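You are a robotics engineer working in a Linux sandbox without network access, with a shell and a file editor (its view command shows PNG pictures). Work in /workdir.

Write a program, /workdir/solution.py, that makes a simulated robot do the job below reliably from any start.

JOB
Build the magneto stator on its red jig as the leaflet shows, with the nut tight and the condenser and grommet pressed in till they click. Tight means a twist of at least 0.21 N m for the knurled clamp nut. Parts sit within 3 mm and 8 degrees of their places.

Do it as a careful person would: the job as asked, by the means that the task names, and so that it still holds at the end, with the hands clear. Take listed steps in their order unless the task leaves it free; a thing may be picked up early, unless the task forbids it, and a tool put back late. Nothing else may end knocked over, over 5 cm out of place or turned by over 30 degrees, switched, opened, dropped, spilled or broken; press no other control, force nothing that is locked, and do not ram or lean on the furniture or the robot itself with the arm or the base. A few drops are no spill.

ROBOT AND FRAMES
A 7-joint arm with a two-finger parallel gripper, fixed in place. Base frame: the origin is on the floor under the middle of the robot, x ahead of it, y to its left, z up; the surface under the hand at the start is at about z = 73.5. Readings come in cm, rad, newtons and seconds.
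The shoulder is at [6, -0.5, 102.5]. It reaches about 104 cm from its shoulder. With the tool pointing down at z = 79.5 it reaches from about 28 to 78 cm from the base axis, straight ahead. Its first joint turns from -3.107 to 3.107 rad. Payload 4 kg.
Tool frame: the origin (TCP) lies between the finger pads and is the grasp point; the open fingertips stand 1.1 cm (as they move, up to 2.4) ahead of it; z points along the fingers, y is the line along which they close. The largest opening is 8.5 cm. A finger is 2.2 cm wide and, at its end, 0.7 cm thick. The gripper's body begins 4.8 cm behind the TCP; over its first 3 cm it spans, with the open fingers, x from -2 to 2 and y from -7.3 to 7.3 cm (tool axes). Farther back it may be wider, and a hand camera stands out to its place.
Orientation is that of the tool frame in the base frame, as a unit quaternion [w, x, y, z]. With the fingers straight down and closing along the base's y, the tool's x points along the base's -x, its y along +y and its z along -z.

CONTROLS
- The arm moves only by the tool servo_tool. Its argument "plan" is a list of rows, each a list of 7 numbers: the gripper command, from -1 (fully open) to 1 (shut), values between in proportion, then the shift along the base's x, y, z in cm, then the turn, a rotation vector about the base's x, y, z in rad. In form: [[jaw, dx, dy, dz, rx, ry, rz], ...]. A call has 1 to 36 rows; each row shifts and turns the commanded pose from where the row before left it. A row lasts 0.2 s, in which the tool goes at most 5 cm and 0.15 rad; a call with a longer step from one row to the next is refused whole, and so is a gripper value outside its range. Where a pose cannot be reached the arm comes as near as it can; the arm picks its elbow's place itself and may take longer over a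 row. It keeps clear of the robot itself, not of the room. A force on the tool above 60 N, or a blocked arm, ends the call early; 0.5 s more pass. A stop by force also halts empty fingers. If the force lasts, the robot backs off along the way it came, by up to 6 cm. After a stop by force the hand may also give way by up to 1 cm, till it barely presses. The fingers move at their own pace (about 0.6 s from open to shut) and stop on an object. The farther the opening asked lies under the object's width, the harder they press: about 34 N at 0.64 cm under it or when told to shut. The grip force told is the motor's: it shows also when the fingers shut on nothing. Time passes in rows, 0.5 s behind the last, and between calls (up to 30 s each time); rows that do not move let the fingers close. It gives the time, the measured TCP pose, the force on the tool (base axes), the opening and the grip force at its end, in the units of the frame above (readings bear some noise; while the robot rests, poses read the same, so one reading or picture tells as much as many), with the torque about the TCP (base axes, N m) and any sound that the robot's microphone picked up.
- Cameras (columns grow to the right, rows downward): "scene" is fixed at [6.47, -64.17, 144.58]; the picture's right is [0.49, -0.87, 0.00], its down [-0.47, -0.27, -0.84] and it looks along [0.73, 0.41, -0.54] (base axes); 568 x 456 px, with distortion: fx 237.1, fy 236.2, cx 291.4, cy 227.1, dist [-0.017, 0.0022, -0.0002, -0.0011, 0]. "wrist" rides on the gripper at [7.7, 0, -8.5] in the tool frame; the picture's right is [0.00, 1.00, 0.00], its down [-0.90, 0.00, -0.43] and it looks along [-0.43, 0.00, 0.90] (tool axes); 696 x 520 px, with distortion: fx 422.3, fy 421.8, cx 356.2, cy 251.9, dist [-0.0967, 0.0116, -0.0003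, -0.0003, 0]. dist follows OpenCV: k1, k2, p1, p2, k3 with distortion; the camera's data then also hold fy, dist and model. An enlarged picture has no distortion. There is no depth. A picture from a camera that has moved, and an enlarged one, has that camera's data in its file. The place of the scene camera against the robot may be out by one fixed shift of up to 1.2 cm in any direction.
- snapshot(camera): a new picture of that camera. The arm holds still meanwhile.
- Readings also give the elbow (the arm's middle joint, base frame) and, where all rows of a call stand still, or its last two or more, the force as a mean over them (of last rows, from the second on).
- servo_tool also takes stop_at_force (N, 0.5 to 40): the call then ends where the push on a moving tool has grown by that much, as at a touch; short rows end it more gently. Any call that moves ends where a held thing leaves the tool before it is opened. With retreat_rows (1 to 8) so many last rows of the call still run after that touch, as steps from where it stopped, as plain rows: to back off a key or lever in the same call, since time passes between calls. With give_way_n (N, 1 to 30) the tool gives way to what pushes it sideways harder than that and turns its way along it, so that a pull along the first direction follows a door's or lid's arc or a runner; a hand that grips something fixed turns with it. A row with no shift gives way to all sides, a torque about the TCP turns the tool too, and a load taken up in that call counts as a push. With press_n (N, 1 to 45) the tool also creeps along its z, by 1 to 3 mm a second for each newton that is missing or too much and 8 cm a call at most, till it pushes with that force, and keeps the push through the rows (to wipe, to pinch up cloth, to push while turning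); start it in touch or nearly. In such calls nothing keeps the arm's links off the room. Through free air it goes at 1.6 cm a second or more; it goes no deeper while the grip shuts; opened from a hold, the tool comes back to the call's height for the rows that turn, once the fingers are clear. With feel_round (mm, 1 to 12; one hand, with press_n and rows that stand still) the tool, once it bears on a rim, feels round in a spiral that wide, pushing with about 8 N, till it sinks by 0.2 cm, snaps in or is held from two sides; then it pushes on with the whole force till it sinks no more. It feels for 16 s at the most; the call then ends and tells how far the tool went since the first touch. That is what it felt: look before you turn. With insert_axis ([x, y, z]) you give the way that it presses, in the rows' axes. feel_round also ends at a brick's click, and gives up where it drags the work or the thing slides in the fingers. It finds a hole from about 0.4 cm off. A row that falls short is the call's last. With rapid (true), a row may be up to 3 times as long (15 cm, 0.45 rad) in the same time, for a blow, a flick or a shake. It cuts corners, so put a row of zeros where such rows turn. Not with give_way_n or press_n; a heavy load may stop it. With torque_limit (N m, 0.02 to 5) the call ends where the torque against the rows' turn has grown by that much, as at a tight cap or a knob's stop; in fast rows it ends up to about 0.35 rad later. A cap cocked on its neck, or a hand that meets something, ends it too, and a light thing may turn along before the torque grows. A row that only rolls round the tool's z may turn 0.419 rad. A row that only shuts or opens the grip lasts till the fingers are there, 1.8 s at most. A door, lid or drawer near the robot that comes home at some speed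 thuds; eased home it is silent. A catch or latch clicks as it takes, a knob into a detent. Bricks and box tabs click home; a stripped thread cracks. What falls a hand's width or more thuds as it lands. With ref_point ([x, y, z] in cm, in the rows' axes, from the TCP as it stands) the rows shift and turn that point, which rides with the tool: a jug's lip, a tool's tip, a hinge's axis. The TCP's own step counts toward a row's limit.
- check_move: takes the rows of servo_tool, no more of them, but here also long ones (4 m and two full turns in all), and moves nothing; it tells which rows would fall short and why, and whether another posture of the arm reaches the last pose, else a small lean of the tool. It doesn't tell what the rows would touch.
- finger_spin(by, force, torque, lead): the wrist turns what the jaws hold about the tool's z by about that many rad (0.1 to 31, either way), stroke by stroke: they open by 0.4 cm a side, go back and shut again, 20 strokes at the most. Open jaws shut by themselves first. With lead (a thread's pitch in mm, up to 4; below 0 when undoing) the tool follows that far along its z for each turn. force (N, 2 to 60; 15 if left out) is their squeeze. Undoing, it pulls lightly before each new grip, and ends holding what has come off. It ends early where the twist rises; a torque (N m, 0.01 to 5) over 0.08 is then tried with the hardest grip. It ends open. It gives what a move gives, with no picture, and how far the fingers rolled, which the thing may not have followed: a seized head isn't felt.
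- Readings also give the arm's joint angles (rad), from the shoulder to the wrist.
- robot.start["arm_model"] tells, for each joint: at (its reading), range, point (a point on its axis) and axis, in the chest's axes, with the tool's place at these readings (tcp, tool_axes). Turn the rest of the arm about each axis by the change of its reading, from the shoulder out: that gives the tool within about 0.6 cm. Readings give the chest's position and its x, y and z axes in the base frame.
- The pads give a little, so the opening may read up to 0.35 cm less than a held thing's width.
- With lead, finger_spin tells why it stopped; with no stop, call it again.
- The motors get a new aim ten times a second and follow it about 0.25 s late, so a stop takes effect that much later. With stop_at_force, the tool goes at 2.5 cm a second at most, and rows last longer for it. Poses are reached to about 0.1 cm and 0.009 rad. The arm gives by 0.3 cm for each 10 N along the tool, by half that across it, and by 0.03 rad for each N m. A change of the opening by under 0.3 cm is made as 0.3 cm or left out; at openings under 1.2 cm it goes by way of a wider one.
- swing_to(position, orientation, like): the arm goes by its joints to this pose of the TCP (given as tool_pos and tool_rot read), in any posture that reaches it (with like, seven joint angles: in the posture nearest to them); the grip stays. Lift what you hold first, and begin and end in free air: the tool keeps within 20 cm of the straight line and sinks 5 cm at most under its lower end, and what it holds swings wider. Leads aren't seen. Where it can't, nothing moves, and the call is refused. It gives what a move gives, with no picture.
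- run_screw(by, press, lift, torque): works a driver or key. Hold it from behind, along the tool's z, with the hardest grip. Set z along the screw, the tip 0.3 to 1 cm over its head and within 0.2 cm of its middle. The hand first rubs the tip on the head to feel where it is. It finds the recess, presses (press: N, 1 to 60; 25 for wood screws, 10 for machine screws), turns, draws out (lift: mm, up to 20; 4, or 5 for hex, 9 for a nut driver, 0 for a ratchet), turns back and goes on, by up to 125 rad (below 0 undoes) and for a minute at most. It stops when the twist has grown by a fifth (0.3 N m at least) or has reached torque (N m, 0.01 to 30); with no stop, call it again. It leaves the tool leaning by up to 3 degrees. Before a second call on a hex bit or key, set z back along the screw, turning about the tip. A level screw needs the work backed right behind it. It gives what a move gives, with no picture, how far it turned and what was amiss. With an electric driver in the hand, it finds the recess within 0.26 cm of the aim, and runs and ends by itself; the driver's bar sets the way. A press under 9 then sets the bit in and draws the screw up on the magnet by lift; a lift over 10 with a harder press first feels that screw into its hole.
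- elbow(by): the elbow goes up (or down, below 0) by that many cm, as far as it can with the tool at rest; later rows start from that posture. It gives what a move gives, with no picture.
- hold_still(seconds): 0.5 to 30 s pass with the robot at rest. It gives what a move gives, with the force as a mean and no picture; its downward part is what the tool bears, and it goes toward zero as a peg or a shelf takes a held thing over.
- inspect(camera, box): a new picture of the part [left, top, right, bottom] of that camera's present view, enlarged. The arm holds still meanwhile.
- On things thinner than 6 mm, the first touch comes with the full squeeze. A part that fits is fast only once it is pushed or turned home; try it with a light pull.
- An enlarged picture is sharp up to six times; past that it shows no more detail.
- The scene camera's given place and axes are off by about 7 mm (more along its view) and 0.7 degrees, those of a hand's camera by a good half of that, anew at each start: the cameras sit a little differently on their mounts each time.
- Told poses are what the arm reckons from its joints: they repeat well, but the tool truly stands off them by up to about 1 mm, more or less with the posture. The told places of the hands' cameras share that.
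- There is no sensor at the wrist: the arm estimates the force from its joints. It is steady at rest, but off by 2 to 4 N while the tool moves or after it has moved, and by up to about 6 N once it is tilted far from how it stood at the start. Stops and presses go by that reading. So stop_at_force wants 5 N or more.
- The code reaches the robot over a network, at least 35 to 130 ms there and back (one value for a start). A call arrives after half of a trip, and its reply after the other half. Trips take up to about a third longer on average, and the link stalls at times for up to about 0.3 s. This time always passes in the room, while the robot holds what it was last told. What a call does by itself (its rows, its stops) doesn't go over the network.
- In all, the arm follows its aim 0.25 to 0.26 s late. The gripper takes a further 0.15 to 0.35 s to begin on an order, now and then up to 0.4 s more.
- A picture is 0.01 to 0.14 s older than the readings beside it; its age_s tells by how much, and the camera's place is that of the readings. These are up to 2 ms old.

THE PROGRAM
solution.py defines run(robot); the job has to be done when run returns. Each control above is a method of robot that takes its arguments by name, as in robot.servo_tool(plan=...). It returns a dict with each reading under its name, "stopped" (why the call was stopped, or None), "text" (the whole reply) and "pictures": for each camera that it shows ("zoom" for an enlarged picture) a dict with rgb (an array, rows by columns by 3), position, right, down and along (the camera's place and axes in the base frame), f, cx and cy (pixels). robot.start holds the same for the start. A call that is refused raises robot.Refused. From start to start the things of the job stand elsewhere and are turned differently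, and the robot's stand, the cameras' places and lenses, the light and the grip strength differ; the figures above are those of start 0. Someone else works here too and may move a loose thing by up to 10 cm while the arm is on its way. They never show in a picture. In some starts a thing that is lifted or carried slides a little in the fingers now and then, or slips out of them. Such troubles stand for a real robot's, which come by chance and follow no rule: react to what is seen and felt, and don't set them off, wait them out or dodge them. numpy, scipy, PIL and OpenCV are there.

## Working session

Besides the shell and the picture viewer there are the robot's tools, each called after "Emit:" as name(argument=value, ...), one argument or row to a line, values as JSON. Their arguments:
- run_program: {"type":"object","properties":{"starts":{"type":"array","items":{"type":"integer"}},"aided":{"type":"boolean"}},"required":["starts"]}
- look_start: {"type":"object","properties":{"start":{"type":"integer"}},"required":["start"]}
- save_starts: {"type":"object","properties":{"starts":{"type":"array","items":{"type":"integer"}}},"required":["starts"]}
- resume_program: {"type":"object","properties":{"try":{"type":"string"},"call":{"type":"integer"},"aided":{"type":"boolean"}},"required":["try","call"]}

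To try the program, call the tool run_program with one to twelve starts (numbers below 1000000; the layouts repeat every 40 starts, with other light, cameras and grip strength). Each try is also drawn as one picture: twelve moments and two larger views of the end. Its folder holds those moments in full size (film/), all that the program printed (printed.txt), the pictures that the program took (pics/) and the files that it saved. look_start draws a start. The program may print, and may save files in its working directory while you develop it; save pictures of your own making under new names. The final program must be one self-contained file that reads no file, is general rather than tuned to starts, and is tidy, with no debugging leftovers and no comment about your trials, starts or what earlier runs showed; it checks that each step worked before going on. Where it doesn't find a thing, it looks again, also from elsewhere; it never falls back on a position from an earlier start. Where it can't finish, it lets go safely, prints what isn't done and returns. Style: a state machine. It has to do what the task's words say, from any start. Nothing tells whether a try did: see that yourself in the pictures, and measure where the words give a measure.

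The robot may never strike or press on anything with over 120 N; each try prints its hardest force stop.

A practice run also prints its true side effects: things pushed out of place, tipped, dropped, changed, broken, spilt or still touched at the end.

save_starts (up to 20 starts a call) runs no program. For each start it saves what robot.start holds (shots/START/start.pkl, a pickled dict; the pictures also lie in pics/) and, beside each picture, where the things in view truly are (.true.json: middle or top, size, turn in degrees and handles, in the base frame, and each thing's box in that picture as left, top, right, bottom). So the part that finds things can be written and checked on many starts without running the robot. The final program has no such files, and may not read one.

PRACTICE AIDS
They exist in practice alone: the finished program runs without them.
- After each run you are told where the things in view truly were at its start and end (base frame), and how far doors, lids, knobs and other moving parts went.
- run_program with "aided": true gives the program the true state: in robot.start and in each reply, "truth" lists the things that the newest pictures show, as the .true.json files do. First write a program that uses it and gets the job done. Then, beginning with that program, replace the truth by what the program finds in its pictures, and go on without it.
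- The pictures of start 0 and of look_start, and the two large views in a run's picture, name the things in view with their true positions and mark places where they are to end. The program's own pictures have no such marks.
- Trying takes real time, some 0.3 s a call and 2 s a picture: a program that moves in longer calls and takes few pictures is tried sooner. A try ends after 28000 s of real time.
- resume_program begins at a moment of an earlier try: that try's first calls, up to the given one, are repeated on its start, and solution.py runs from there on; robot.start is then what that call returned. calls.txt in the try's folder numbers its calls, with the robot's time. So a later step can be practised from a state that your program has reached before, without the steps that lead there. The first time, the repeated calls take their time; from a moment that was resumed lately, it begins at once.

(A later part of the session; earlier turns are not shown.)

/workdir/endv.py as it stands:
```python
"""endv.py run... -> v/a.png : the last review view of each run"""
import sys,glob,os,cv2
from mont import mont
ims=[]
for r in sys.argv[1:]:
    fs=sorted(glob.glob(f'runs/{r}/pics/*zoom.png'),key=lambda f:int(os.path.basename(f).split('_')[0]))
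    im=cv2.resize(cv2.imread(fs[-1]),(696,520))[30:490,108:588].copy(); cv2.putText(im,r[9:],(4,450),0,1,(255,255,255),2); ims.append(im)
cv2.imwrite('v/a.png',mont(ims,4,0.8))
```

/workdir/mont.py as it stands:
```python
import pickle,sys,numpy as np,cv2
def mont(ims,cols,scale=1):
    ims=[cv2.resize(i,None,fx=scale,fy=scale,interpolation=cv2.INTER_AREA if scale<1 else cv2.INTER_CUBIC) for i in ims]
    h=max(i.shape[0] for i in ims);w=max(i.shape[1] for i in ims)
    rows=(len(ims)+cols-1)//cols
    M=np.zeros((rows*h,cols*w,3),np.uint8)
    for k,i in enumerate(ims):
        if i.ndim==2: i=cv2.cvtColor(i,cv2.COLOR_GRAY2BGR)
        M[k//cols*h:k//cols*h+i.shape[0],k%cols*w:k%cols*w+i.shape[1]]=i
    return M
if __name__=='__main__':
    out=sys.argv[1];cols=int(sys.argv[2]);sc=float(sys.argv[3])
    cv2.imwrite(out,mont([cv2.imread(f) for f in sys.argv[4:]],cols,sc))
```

Emit:
run_program(
  starts=[130,131,132,133,134,135,136,137,138,139],
)

```text
start 130: the program ran to its end; ended at 1281 s after 665 calls; force stops 0; side effects: none; picture: runs/042_start130/film.png
truly, at the start (base frame, cm): stator back plate middle [70.0, 30.5, 75.1], turned -90.0 degrees; six pole core middle [57.8, 21.0, 75.5], turned -90.0 degrees; thick clamp washer middle [56.5, 34.5, 75.5], turned -90.0 degrees; green charge coil middle [46.2, -9.7, 74.6], turned 49.0 degrees; white locking peg middle [53.0, 9.1, 75.6], turned 97.0 degrees; copper lighting coil middle [51.7, -2.1, 75.6], turned -177.0 degrees; white locking peg middle [50.4, 15.8, 74.6], turned -31.0 degrees; copper lighting coil middle [55.0, -18.8, 75.6], turned -41.0 degrees; white locking peg middle [64.0, -1.9, 75.6], turned 32.0 degrees; blue battery coil middle [50.1, -25.5, 75.0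], turned 119.0 degrees; white locking peg middle [77.7, -7.9, 75.6], turned -110.0 degrees; copper lighting coil middle [73.0, -1.5, 75.6], turned -144.0 degrees; white locking peg middle [59.4, -16.4, 75.6], turned 134.0 degrees; copper lighting coil middle [77.2, -26.7, 74.6], turned -98.0 degrees; white locking peg middle [68.2, -26.3, 74.6], turned 79.0 degrees; black pulse pickup middle [79.5, -2.0, 74.8], turned -168.0 degrees
truly, at the end (base frame, cm): stator back plate middle [63.0, 7.0, 78.3], turned -90.0 degrees; six pole core middle [63.0, 7.0, 79.9], turned -90.0 degrees; thick clamp washer middle [63.0, 7.0, 81.1], turned -115.0 degrees; green charge coil middle [63.0, 3.6, 79.4], turned 90.0 degrees; white locking peg middle [58.8, 9.4, 79.8], turned 34.0 degrees; copper lighting coil middle [60.1, 8.7, 79.4], turned -30.0 degrees; white locking peg middle [58.7, 4.6, 79.8], turned -22.0 degrees; copper lighting coil middle [60.1, 5.3, 79.4], turned 30.0 degrees; white locking peg middle [67.3, 9.5, 79.8], turned 108.0 degrees; blue battery coil middle [63.1, 10.4, 79.4], turned -90.0 degrees; white locking peg middle [63.0, 11.9, 79.8], turned 18.0 degrees; copper lighting coil middle [66.0, 8.7, 79.4], turned -150.0 degrees; white locking peg middle [63.0, 2.1, 79.8], turned 42.0 degrees; copper lighting coil middle [66.0, 5.3, 79.4], turned -30.0 degrees; white locking peg middle [67.2, 4.6, 79.8], turned 149.0 degrees; black pulse pickup middle [69.2, 7.0, 78.8], turned -90.0 degrees
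The stator is built.

start 131: the program ran to its end; ended at 1359 s after 703 calls; force stops 0; side effects: none; picture: runs/042_start131/film.png
truly, at the start (base frame, cm): stator back plate middle [65.0, 30.5, 75.1], turned -90.0 degrees; six pole core middle [41.7, 21.0, 75.0], turned 107.0 degrees; thick clamp washer middle [51.5, 34.5, 75.5], turned -90.0 degrees; green charge coil middle [43.4, 9.6, 74.6], turned 23.0 degrees; white locking peg middle [43.4, -8.5, 74.6], turned 135.0 degrees; copper lighting coil middle [47.4, -5.5, 75.6], turned -5.0 degrees; white locking peg middle [65.1, -2.6, 75.6], turned -118.0 degrees; copper lighting coil middle [53.9, -18.0, 75.6], turned -147.0 degrees; white locking peg middle [60.8, 15.7, 75.6], turned 71.0 degrees; blue battery coil middle [48.1, -20.8, 75.6], turned -157.0 degrees; white locking peg middle [72.4, -11.6, 75.6], turned -134.0 degrees; copper lighting coil middle [73.2, -3.2, 75.6], turned -77.0 degrees; white locking peg middle [47.4, -27.0, 74.6], turned -42.0 degrees; copper lighting coil middle [67.7, -26.8, 74.6], turned -62.0 degrees; white locking peg middle [55.8, -23.1, 75.6], turned -70.0 degrees; black pulse pickup middle [69.6, 2.5, 75.3], turned 30.0 degrees
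truly, at the end (base frame, cm): stator back plate middle [58.0, 7.0, 78.3], turned -90.0 degrees; six pole core middle [58.0, 7.0, 79.9], turned 90.0 degrees; thick clamp washer middle [58.1, 7.0, 81.1], turned -116.0 degrees; green charge coil middle [58.1, 3.6, 79.4], turned -90.0 degrees; white locking peg middle [53.8, 4.6, 79.8], turned -34.0 degrees; copper lighting coil middle [55.1, 8.7, 79.4], turned -30.0 degrees; white locking peg middle [62.3, 9.4, 79.8], turned -90.0 degrees; copper lighting coil middle [55.1, 5.3, 79.4], turned -150.0 degrees; white locking peg middle [58.1, 11.9, 79.8], turned 95.0 degrees; blue battery coil middle [58.1, 10.4, 79.4], turned -90.0 degrees; white locking peg middle [53.8, 9.5, 79.8], turned -126.0 degrees; copper lighting coil middle [61.0, 8.7, 79.4], turned 30.0 degrees; white locking peg middle [58.0, 2.1, 79.8], turned -40.0 degrees; copper lighting coil middle [61.0, 5.2, 79.4], turned -30.0 degrees; white locking peg middle [62.3, 4.5, 79.8], turned -47.0 degrees; black pulse pickup middle [64.1, 6.9, 78.8], turned 90.0 degrees
Setback at the peg: the part has left the fingers.
Setback at the pickup: the part has left the fingers.
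The stator is built.

start 132: the program ran to its end; ended at 1351 s after 699 calls; force stops 0; side effects: none; picture: runs/042_start132/film.png
truly, at the start (base frame, cm): stator back plate middle [68.0, 34.9, 75.1], turned 180.0 degrees; six pole core middle [42.7, 29.0, 75.1], turned 20.0 degrees; thick clamp washer middle [51.5, 39.5, 75.5], turned -90.0 degrees; green charge coil middle [67.0, -4.0, 75.6], turned -157.0 degrees; white locking peg middle [67.2, 17.4, 75.6], turned 153.0 degrees; copper lighting coil middle [66.0, 1.6, 75.6], turned -25.0 degrees; white locking peg middle [47.3, -2.2, 75.6], turned -141.0 degrees; copper lighting coil middle [57.2, -22.2, 74.6], turned 15.0 degrees; white locking peg middle [58.4, 2.3, 75.6], turned -64.0 degrees; blue battery coil middle [50.5, -7.1, 75.6], turned -91.0 degrees; white locking peg middle [70.7, -5.2, 75.6], turned -172.0 degrees; copper lighting coil middle [67.9, 12.8, 75.6], turned 38.0 degrees; white locking peg middle [47.9, -10.6, 75.6], turned 91.0 degrees; copper lighting coil middle [64.2, -19.5, 75.6], turned 142.0 degrees; white locking peg middle [72.8, -16.1, 75.6], turned -54.0 degrees; black pulse pickup middle [74.7, 2.8, 74.1], turned -104.0 degrees
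truly, at the end (base frame, cm): stator back plate middle [58.1, 12.0, 78.3], turned -90.0 degrees; six pole core middle [58.1, 12.0, 79.9], turned -30.0 degrees; thick clamp washer middle [58.1, 12.0, 81.1], turned -112.0 degrees; green charge coil middle [58.1, 8.6, 79.4], turned -90.0 degrees; white locking peg middle [58.1, 16.9, 79.8], turned -131.0 degrees; copper lighting coil middle [55.1, 13.7, 79.4], turned 150.0 degrees; white locking peg middle [53.9, 14.5, 79.8], turned 48.0 degrees; copper lighting coil middle [61.0, 10.3, 79.4], turned -30.0 degrees; white locking peg middle [62.4, 14.4, 79.8], turned 8.0 degrees; blue battery coil middle [58.1, 15.5, 79.4], turned -90.0 degrees; white locking peg middle [53.8, 9.6, 79.8], turned -179.0 degrees; copper lighting coil middle [61.0, 13.7, 79.4], turned 29.0 degrees; white locking peg middle [58.1, 7.1, 79.8], turned 3.0 degrees; copper lighting coil middle [55.1, 10.3, 79.4], turned 30.0 degrees; white locking peg middle [62.3, 9.5, 79.8], turned 84.0 degrees; black pulse pickup middle [64.2, 12.0, 78.8], turned 90.0 degrees
Setback at the back plate: the part has left the fingers.
The stator is built.

start 133: the program ran to its end; ended at 1381 s after 692 calls; force stops 0; side effects: none; picture: runs/042_start133/film.png
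truly, at the start (base frame, cm): stator back plate middle [65.0, 35.5, 75.1], turned -90.0 degrees; six pole core middle [43.2, 27.7, 75.1], turned -119.0 degrees; thick clamp washer middle [51.5, 39.5, 75.5], turned -90.0 degrees; green charge coil middle [60.3, 22.8, 75.6], turned 2.0 degrees; white locking peg middle [60.6, -1.2, 75.6], turned -52.0 degrees; copper lighting coil middle [66.9, 16.1, 75.6], turned 39.0 degrees; white locking peg middle [43.2, -0.1, 74.6], turned 76.0 degrees; copper lighting coil middle [54.3, -21.9, 74.6], turned -172.0 degrees; white locking peg middle [43.0, 18.1, 74.6], turned 7.0 degrees; blue battery coil middle [46.7, -19.7, 75.6], turned -134.0 degrees; white locking peg middle [70.8, 12.5, 75.6], turned -167.0 degrees; copper lighting coil middle [68.1, 6.8, 75.6], turned -41.0 degrees; white locking peg middle [70.8, -16.4, 75.6], turned 1.0 degrees; copper lighting coil middle [70.2, -20.9, 74.6], turned 92.0 degrees; white locking peg middle [50.9, -19.4, 75.6], turned 111.0 degrees; black pulse pickup middle [69.5, 0.5, 75.3], turned -90.0 degrees
truly, at the end (base frame, cm): stator back plate middle [58.0, 12.0, 78.3], turned -90.0 degrees; six pole core middle [58.0, 12.0, 79.9], turned -150.0 degrees; thick clamp washer middle [58.0, 12.1, 81.1], turned -101.0 degrees; green charge coil middle [58.1, 8.6, 79.4], turned -90.0 degrees; white locking peg middle [62.3, 9.6, 79.8], turned 112.0 degrees; copper lighting coil middle [55.1, 13.8, 79.4], turned 150.0 degrees; white locking peg middle [53.9, 14.5, 79.8], turned -94.0 degrees; copper lighting coil middle [55.1, 10.3, 79.4], turned -150.0 degrees; white locking peg middle [58.0, 17.0, 79.8], turned 55.0 degrees; blue battery coil middle [58.1, 15.5, 79.4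], turned -90.0 degrees; white locking peg middle [62.3, 14.5, 79.8], turned 6.0 degrees; copper lighting coil middle [61.0, 13.7, 79.4], turned 30.0 degrees; white locking peg middle [58.0, 7.2, 79.8], turned 107.0 degrees; copper lighting coil middle [61.0, 10.4, 79.4], turned 150.0 degrees; white locking peg middle [53.8, 9.6, 79.8], turned 148.0 degrees; black pulse pickup middle [64.2, 12.0, 78.8], turned -90.0 degrees
Setback at the peg: the part has left the fingers.
The stator is built.

start 134: the program ran to its end; ended at 1443 s after 767 calls; force stops 0; side effects: none; picture: runs/042_start134/film.png
truly, at the start (base frame, cm): stator back plate middle [70.0, 25.5, 75.1], turned -90.0 degrees; six pole core middle [53.7, 16.5, 75.5], turned -92.0 degrees; thick clamp washer middle [56.5, 29.5, 75.5], turned -90.0 degrees; green charge coil middle [54.5, -13.8, 75.6], turned 128.0 degrees; white locking peg middle [71.5, 6.5, 75.6], turned -22.0 degrees; copper lighting coil middle [47.5, -5.2, 74.6], turned 99.0 degrees; white locking peg middle [50.2, -2.0, 74.6], turned 65.0 degrees; copper lighting coil middle [63.7, -29.9, 75.6], turned 170.0 degrees; white locking peg middle [42.7, -9.5, 74.6], turned 136.0 degrees; blue battery coil middle [57.7, -25.0, 75.6], turned 44.0 degrees; white locking peg middle [77.3, -16.4, 75.6], turned -39.0 degrees; copper lighting coil middle [73.7, -8.3, 75.6], turned 166.0 degrees; copper lighting coil middle [59.3, -32.2, 74.6], turned 12.0 degrees; black pulse pickup middle [72.7, -15.9, 75.3], turned -179.0 degrees; yellow terminal block middle [79.4, -11.3, 75.0], turned 137.0 degrees; knurled clamp nut middle [66.9, 12.2, 75.2], turned -160.0 degrees
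truly, at the end (base frame, cm): stator back plate middle [63.0, 2.0, 78.3], turned -90.0 degrees; six pole core middle [63.0, 2.0, 79.9], turned -90.0 degrees; thick clamp washer middle [63.0, 2.0, 81.1], turned -118.0 degrees; green charge coil middle [63.0, -1.4, 79.4], turned 90.0 degrees; white locking peg middle [63.0, 6.9, 79.8], turned 52.0 degrees; copper lighting coil middle [60.0, 3.7, 79.4], turned -30.0 degrees; white locking peg middle [58.8, 4.5, 79.8], turned 58.0 degrees; copper lighting coil middle [60.1, 0.3, 79.4], turned -150.0 degrees; white locking peg middle [67.3, 4.4, 79.8], turned -133.0 degrees; blue battery coil middle [63.0, 5.4, 79.4], turned 90.0 degrees; white locking peg middle [58.7, -0.5, 79.8], turned -152.0 degrees; copper lighting coil middle [66.0, 3.7, 79.4], turned -150.0 degrees; white locking peg middle [63.0, -2.9, 79.8], turned 126.0 degrees; copper lighting coil middle [66.0, 0.3, 79.4], turned -30.0 degrees; white locking peg middle [67.2, -0.5, 79.8], turned -121.0 degrees; black pulse pickup middle [69.1, 2.0, 78.8], turned 90.0 degrees
Setback at the core: the part has left the fingers.
Setback at the copper coil: the part has left the fingers.
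The stator is built.

start 135: the program ran to its end; ended at 1601 s after 806 calls; force stops 0; side effects: none; picture: runs/042_start135/film.png
truly, at the start (base frame, cm): stator back plate middle [65.0, 40.5, 75.1], turned -90.0 degrees; six pole core middle [45.8, 32.8, 75.4], turned -49.0 degrees; thick clamp washer middle [51.5, 44.5, 75.5], turned -90.0 degrees; green charge coil middle [44.1, 16.6, 74.6], turned -159.0 degrees; white locking peg middle [44.6, 6.0, 74.6], turned -40.0 degrees; copper lighting coil middle [58.2, 27.0, 75.6], turned 165.0 degrees; white locking peg middle [47.5, 20.1, 75.6], turned 66.0 degrees; copper lighting coil middle [57.0, -14.9, 75.6], turned -148.0 degrees; white locking peg middle [62.0, 9.1, 75.1], turned -179.0 degrees; blue battery coil middle [63.7, -17.8, 74.3], turned -111.0 degrees; copper lighting coil middle [73.0, -0.2, 75.6], turned 95.0 degrees; white locking peg middle [71.5, -17.3, 74.6], turned 114.0 degrees; copper lighting coil middle [72.4, -12.0, 75.6], turned -15.0 degrees; white locking peg middle [50.4, -4.6, 75.6], turned 93.0 degrees; black pulse pickup middle [72.0, 27.0, 75.3], turned -78.0 degrees; yellow terminal block middle [72.7, 3.3, 75.4], turned -8.0 degrees
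truly, at the end (base frame, cm): stator back plate middle [58.0, 17.1, 78.3], turned -90.0 degrees; six pole core middle [58.0, 17.1, 79.9], turned -90.0 degrees; thick clamp washer middle [58.0, 17.1, 81.1], turned -118.0 degrees; green charge coil middle [58.0, 13.6, 79.4], turned -90.0 degrees; white locking peg middle [53.8, 19.5, 79.8], turned -37.0 degrees; copper lighting coil middle [61.0, 18.8, 79.4], turned -150.0 degrees; white locking peg middle [62.2, 19.5, 79.8], turned 102.0 degrees; copper lighting coil middle [55.0, 15.4, 79.4], turned -150.0 degrees; white locking peg middle [62.2, 14.6, 79.8], turned 67.0 degrees; blue battery coil middle [58.0, 20.5, 79.4], turned 90.0 degrees; white locking peg middle [58.0, 22.0, 79.8], turned -156.0 degrees; copper lighting coil middle [55.1, 18.8, 79.4], turned 150.0 degrees; white locking peg middle [58.0, 12.1, 79.8], turned 111.0 degrees; copper lighting coil middle [60.9, 15.3, 79.4], turned -30.0 degrees; white locking peg middle [53.7, 14.6, 79.8], turned -10.0 degrees; black pulse pickup middle [64.1, 17.0, 78.8], turned 90.0 degrees
Setback at the green coil: the part has left the fingers.
Setback at the copper coil: the part has left the fingers.
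The stator is built.

start 136: the program ran to its end; ended at 1286 s after 667 calls; force stops 0; side effects: none; picture: runs/042_start136/film.png
truly, at the start (base frame, cm): stator back plate middle [65.1, 15.4, 75.1], turned -167.0 degrees; six pole core middle [44.4, 12.4, 75.2], turned -165.0 degrees; thick clamp washer middle [51.5, 24.5, 75.5], turned -90.0 degrees; green charge coil middle [52.7, -13.9, 75.6], turned -34.0 degrees; white locking peg middle [46.2, -9.9, 74.6], turned -34.0 degrees; copper lighting coil middle [47.9, -4.1, 75.6], turned 173.0 degrees; white locking peg middle [45.6, -15.2, 74.6], turned -45.0 degrees; copper lighting coil middle [58.7, -33.7, 75.6], turned -148.0 degrees; white locking peg middle [47.5, -0.6, 75.6], turned -24.0 degrees; blue battery coil middle [66.1, -34.8, 75.6], turned 52.0 degrees; white locking peg middle [58.0, -26.1, 75.6], turned -157.0 degrees; copper lighting coil middle [57.0, -22.5, 75.6], turned -90.0 degrees; white locking peg middle [73.0, -31.9, 75.6], turned 81.0 degrees; copper lighting coil middle [43.9, -24.4, 74.3], turned 6.0 degrees; white locking peg middle [46.4, -35.7, 74.6], turned -152.0 degrees; black pulse pickup middle [69.6, -11.0, 75.3], turned -22.0 degrees
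truly, at the end (base frame, cm): stator back plate middle [58.1, -3.0, 78.3], turned -90.0 degrees; six pole core middle [58.0, -3.1, 79.9], turned 150.0 degrees; thick clamp washer middle [58.1, -3.1, 81.1], turned -120.0 degrees; green charge coil middle [58.0, -6.5, 79.4], turned -90.0 degrees; white locking peg middle [62.2, -0.6, 79.8], turned 28.0 degrees; copper lighting coil middle [55.0, -1.3, 79.4], turned -30.0 degrees; white locking peg middle [53.8, -0.6, 79.8], turned -65.0 degrees; copper lighting coil middle [60.9, -4.8, 79.4], turned -30.0 degrees; white locking peg middle [58.0, 1.9, 79.8], turned 44.0 degrees; blue battery coil middle [58.0, 0.4, 79.4], turned 90.0 degrees; white locking peg middle [53.7, -5.5, 79.8], turned 87.0 degrees; copper lighting coil middle [55.0, -4.8, 79.4], turned -150.0 degrees; white locking peg middle [62.2, -5.5, 79.8], turned 58.0 degrees; copper lighting coil middle [61.0, -1.3, 79.4], turned -150.0 degrees; white locking peg middle [58.0, -8.0, 79.8], turned -148.0 degrees; black pulse pickup middle [64.1, -3.0, 78.8], turned 90.0 degrees
The stator is built.

start 137: the program ran to its end; ended at 1296 s after 675 calls; force stops 0; side effects: none; picture: runs/042_start137/film.png
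truly, at the start (base frame, cm): stator back plate middle [65.0, 40.5, 75.1], turned -90.0 degrees; six pole core middle [47.6, 31.9, 75.5], turned 74.0 degrees; thick clamp washer middle [51.5, 44.5, 75.5], turned -90.0 degrees; green charge coil middle [66.8, 20.8, 75.6], turned 120.0 degrees; white locking peg middle [38.8, 11.6, 74.1], turned 98.0 degrees; copper lighting coil middle [44.8, 2.1, 74.6], turned -86.0 degrees; white locking peg middle [55.7, 3.3, 75.6], turned -16.0 degrees; copper lighting coil middle [55.5, -16.5, 74.6], turned 95.0 degrees; blue battery coil middle [70.5, -17.4, 74.6], turned 152.0 degrees; white locking peg middle [72.6, 20.7, 75.6], turned 160.0 degrees; copper lighting coil middle [57.0, -2.5, 75.6], turned -90.0 degrees; white locking peg middle [68.8, -7.8, 75.6], turned -117.0 degrees; copper lighting coil middle [45.6, -14.9, 74.6], turned 25.0 degrees; white locking peg middle [46.1, -7.9, 74.6], turned -125.0 degrees; black pulse pickup middle [68.1, 16.6, 75.3], turned 143.0 degrees; yellow terminal block middle [70.8, 7.6, 75.4], turned 178.0 degrees
truly, at the end (base frame, cm): stator back plate middle [58.1, 17.0, 78.3], turned -90.0 degrees; six pole core middle [58.0, 17.0, 79.9], turned 30.0 degrees; thick clamp washer middle [58.1, 17.0, 81.1], turned -119.0 degrees; green charge coil middle [58.1, 13.5, 79.4], turned 90.0 degrees; white locking peg middle [62.3, 19.4, 79.8], turned 57.0 degrees; copper lighting coil middle [61.0, 18.7, 79.4], turned -150.0 degrees; white locking peg middle [53.8, 14.5, 79.8], turned 5.0 degrees; copper lighting coil middle [55.1, 15.3, 79.4], turned -150.0 degrees; white locking peg middle [53.8, 19.4, 79.8], turned 148.0 degrees; blue battery coil middle [58.0, 20.4, 79.4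], turned -90.0 degrees; white locking peg middle [58.1, 21.8, 79.8], turned -152.0 degrees; copper lighting coil middle [55.1, 18.7, 79.4], turned -30.0 degrees; white locking peg middle [58.1, 12.1, 79.8], turned -120.0 degrees; copper lighting coil middle [61.0, 15.2, 79.4], turned 150.0 degrees; white locking peg middle [62.3, 14.5, 79.8], turned -76.0 degrees; black pulse pickup middle [64.1, 17.0, 78.8], turned 90.0 degrees
The stator is built.

start 138: the program ran to its end; ended at 1322 s after 663 calls; force stops 0; side effects: none; picture: runs/042_start138/film.png
truly, at the start (base frame, cm): stator back plate middle [67.4, 34.0, 75.1], turned 177.0 degrees; six pole core middle [50.0, 26.1, 75.3], turned 176.0 degrees; thick clamp washer middle [56.5, 39.5, 75.5], turned -90.0 degrees; green charge coil middle [51.9, 8.4, 75.6], turned -121.0 degrees; white locking peg middle [46.4, -3.3, 74.6], turned 135.0 degrees; copper lighting coil middle [49.4, -1.5, 74.3], turned 137.0 degrees; white locking peg middle [55.2, 2.7, 75.6], turned 19.0 degrees; copper lighting coil middle [73.5, -22.1, 74.6], turned -55.0 degrees; white locking peg middle [54.3, 16.2, 75.6], turned 40.0 degrees; blue battery coil middle [60.5, -11.0, 75.6], turned -133.0 degrees; white locking peg middle [73.2, -8.2, 75.6], turned 76.0 degrees; copper lighting coil middle [72.8, -4.2, 75.6], turned -176.0 degrees; white locking peg middle [56.6, -18.4, 75.6], turned 115.0 degrees; copper lighting coil middle [52.3, -17.8, 75.6], turned -161.0 degrees; white locking peg middle [73.1, -14.0, 75.6], turned -88.0 degrees; knurled clamp nut middle [68.3, 20.8, 75.2], turned -173.0 degrees
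truly, at the end (base frame, cm): stator back plate middle [63.1, 12.0, 78.3], turned -90.0 degrees; six pole core middle [63.1, 12.0, 79.9], turned 150.0 degrees; thick clamp washer middle [63.1, 12.0, 81.1], turned -122.0 degrees; green charge coil middle [63.1, 8.6, 79.4], turned -90.0 degrees; white locking peg middle [58.9, 9.5, 79.8], turned 151.0 degrees; copper lighting coil middle [66.0, 13.7, 79.4], turned -150.0 degrees; white locking peg middle [63.1, 16.9, 79.8], turned 84.0 degrees; copper lighting coil middle [66.1, 10.3, 79.4], turned -30.0 degrees; white locking peg middle [67.3, 14.4, 79.8], turned -37.0 degrees; blue battery coil middle [63.1, 15.4, 79.4], turned -90.0 degrees; white locking peg middle [58.8, 14.5, 79.8], turned 89.0 degrees; copper lighting coil middle [60.1, 13.8, 79.4], turned 150.0 degrees; white locking peg middle [67.3, 9.6, 79.8], turned 90.0 degrees; copper lighting coil middle [60.1, 10.3, 79.4], turned -150.0 degrees; white locking peg middle [63.1, 7.1, 79.8], turned -31.0 degrees; black pulse pickup middle [69.2, 12.0, 78.8], turned 90.0 degrees
The stator is built.

start 139: the program ran to its end; ended at 1228 s after 627 calls; force stops 0; side effects: none; picture: runs/042_start139/film.png
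truly, at the start (base frame, cm): stator back plate middle [65.0, 20.5, 75.1], turned -90.0 degrees; six pole core middle [52.8, 11.0, 75.5], turned -90.0 degrees; thick clamp washer middle [51.5, 24.5, 75.5], turned -90.0 degrees; green charge coil middle [44.4, 1.5, 74.6], turned 171.0 degrees; white locking peg middle [45.3, -13.2, 74.6], turned 110.0 degrees; copper lighting coil middle [67.5, -4.2, 75.6], turned 65.0 degrees; white locking peg middle [42.1, -6.3, 74.6], turned -124.0 degrees; copper lighting coil middle [49.1, -29.2, 75.6], turned -111.0 degrees; white locking peg middle [44.7, -21.9, 74.6], turned 140.0 degrees; blue battery coil middle [59.0, -28.9, 75.6], turned -29.0 degrees; white locking peg middle [69.6, 5.2, 75.6], turned 115.0 degrees; copper lighting coil middle [72.5, -20.4, 75.6], turned 17.0 degrees; white locking peg middle [72.7, -27.2, 75.6], turned -109.0 degrees; copper lighting coil middle [60.9, -36.7, 74.6], turned 52.0 degrees; white locking peg middle [67.8, -37.3, 74.6], turned -57.0 degrees; black pulse pickup middle [74.2, 10.8, 74.9], turned 167.0 degrees
truly, at the end (base frame, cm): stator back plate middle [58.0, -3.0, 78.3], turned -90.0 degrees; six pole core middle [58.0, -3.0, 79.9], turned -90.0 degrees; thick clamp washer middle [58.1, -3.0, 81.1], turned -115.0 degrees; green charge coil middle [58.1, -6.4, 79.4], turned 90.0 degrees; white locking peg middle [62.3, -0.5, 79.8], turned -43.0 degrees; copper lighting coil middle [61.0, -1.3, 79.4], turned 30.0 degrees; white locking peg middle [53.8, -0.6, 79.8], turned 66.0 degrees; copper lighting coil middle [55.1, -4.8, 79.4], turned -150.0 degrees; white locking peg middle [53.8, -5.5, 79.8], turned -177.0 degrees; blue battery coil middle [58.0, 0.4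, 79.4], turned -90.0 degrees; white locking peg middle [58.0, 1.9, 79.8], turned -10.0 degrees; copper lighting coil middle [55.1, -1.3, 79.4], turned -30.0 degrees; white locking peg middle [58.1, -7.9, 79.8], turned 154.0 degrees; copper lighting coil middle [61.0, -4.7, 79.4], turned 150.0 degrees; white locking peg middle [62.3, -5.5, 79.8], turned -24.0 degrees; black pulse pickup middle [64.2, -3.1, 78.8], turned -91.0 degrees
The stator is built.
```

```bash
cd /workdir && python3 endv.py $(cd runs; ls -d 042_start*) && head -c 1500 runs/042_start130/calls.txt; echo; for d in runs/042_start*; do echo $d $(grep -ciE 'snap\b|click' $d/calls.txt) $(grep -c finger_spin $d/calls.txt) $(grep -c torque_limit $d/calls.txt); done
```

```text
1 1.6 s servo_tool
2 1.6 s inspect
3 3.7 s servo_tool
4 3.7 s inspect
5 5.3 s servo_tool
6 5.4 s inspect
7 8.6 s servo_tool
8 8.6 s inspect
9 12.0 s servo_tool
10 12.1 s inspect
11 13.4 s servo_tool
12 13.5 s inspect
13 18.2 s servo_tool
14 19.5 s servo_tool
15 19.8 s inspect
16 21.1 s servo_tool
17 21.2 s inspect
18 23.8 s servo_tool
19 23.8 s inspect
20 25.5 s servo_tool
21 25.5 s inspect
22 28.1 s servo_tool
23 28.1 s inspect
24 30.0 s servo_tool
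25 30.1 s inspect
26 31.7 s servo_tool
27 31.8 s inspect
28 33.9 s servo_tool
29 34.0 s inspect
30 36.9 s servo_tool
31 37.0 s inspect
32 39.0 s servo_tool
33 39.0 s inspect
34 43.1 s servo_tool
35 43.2 s inspect
36 45.5 s servo_tool
37 45.5 s inspect
38 47.6 s servo_tool
39 47.6 s inspect
40 49.5 s servo_tool
41 49.6 s inspect
42 78.0 s servo_tool
43 78.1 s inspect
44 80.1 s servo_tool
45 80.2 s inspect
46 84.5 s servo_tool
47 84.5 s inspect
48 85.3 s servo_tool
49 87.7 s servo_tool
50 89.4 s servo_tool
51 90.7 s servo_tool
52 93.5 s servo_tool
53 93.5 s inspect
54 94.5 s servo_tool
55 96.0 s servo_tool
56 96.1 s inspect
57 96.9 s servo_tool
58 104.7 s servo_tool
59 110.0 s servo_tool
60 111.4 s servo_tool
61 112.6 s servo_tool
62 114.8 s servo_tool
63 114.9 s inspect
64 117.5 s servo_tool
65 117.6 s inspect
66 119.5 s servo_tool
67 119.6 s inspect
68 122.5 s servo_tool
69 122.5 s inspect
70 132.9 s servo_tool
71 133.0 s inspect
72 133.8 s servo_tool
73 136.1 s servo_tool
74 138.2 s servo_tool
75 139.5 s servo_tool
76 141.8 s ser
runs/042_start130 0 16 0
runs/042_start131 0 16 0
runs/042_start132 0 16 0
runs/042_start133 0 17 0
runs/042_start134 0 16 0
runs/042_start135 0 16 0
runs/042_start136 0 16 0
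runs/042_start137 0 16 0
runs/042_start138 0 17 0
runs/042_start139 0 16 0
```

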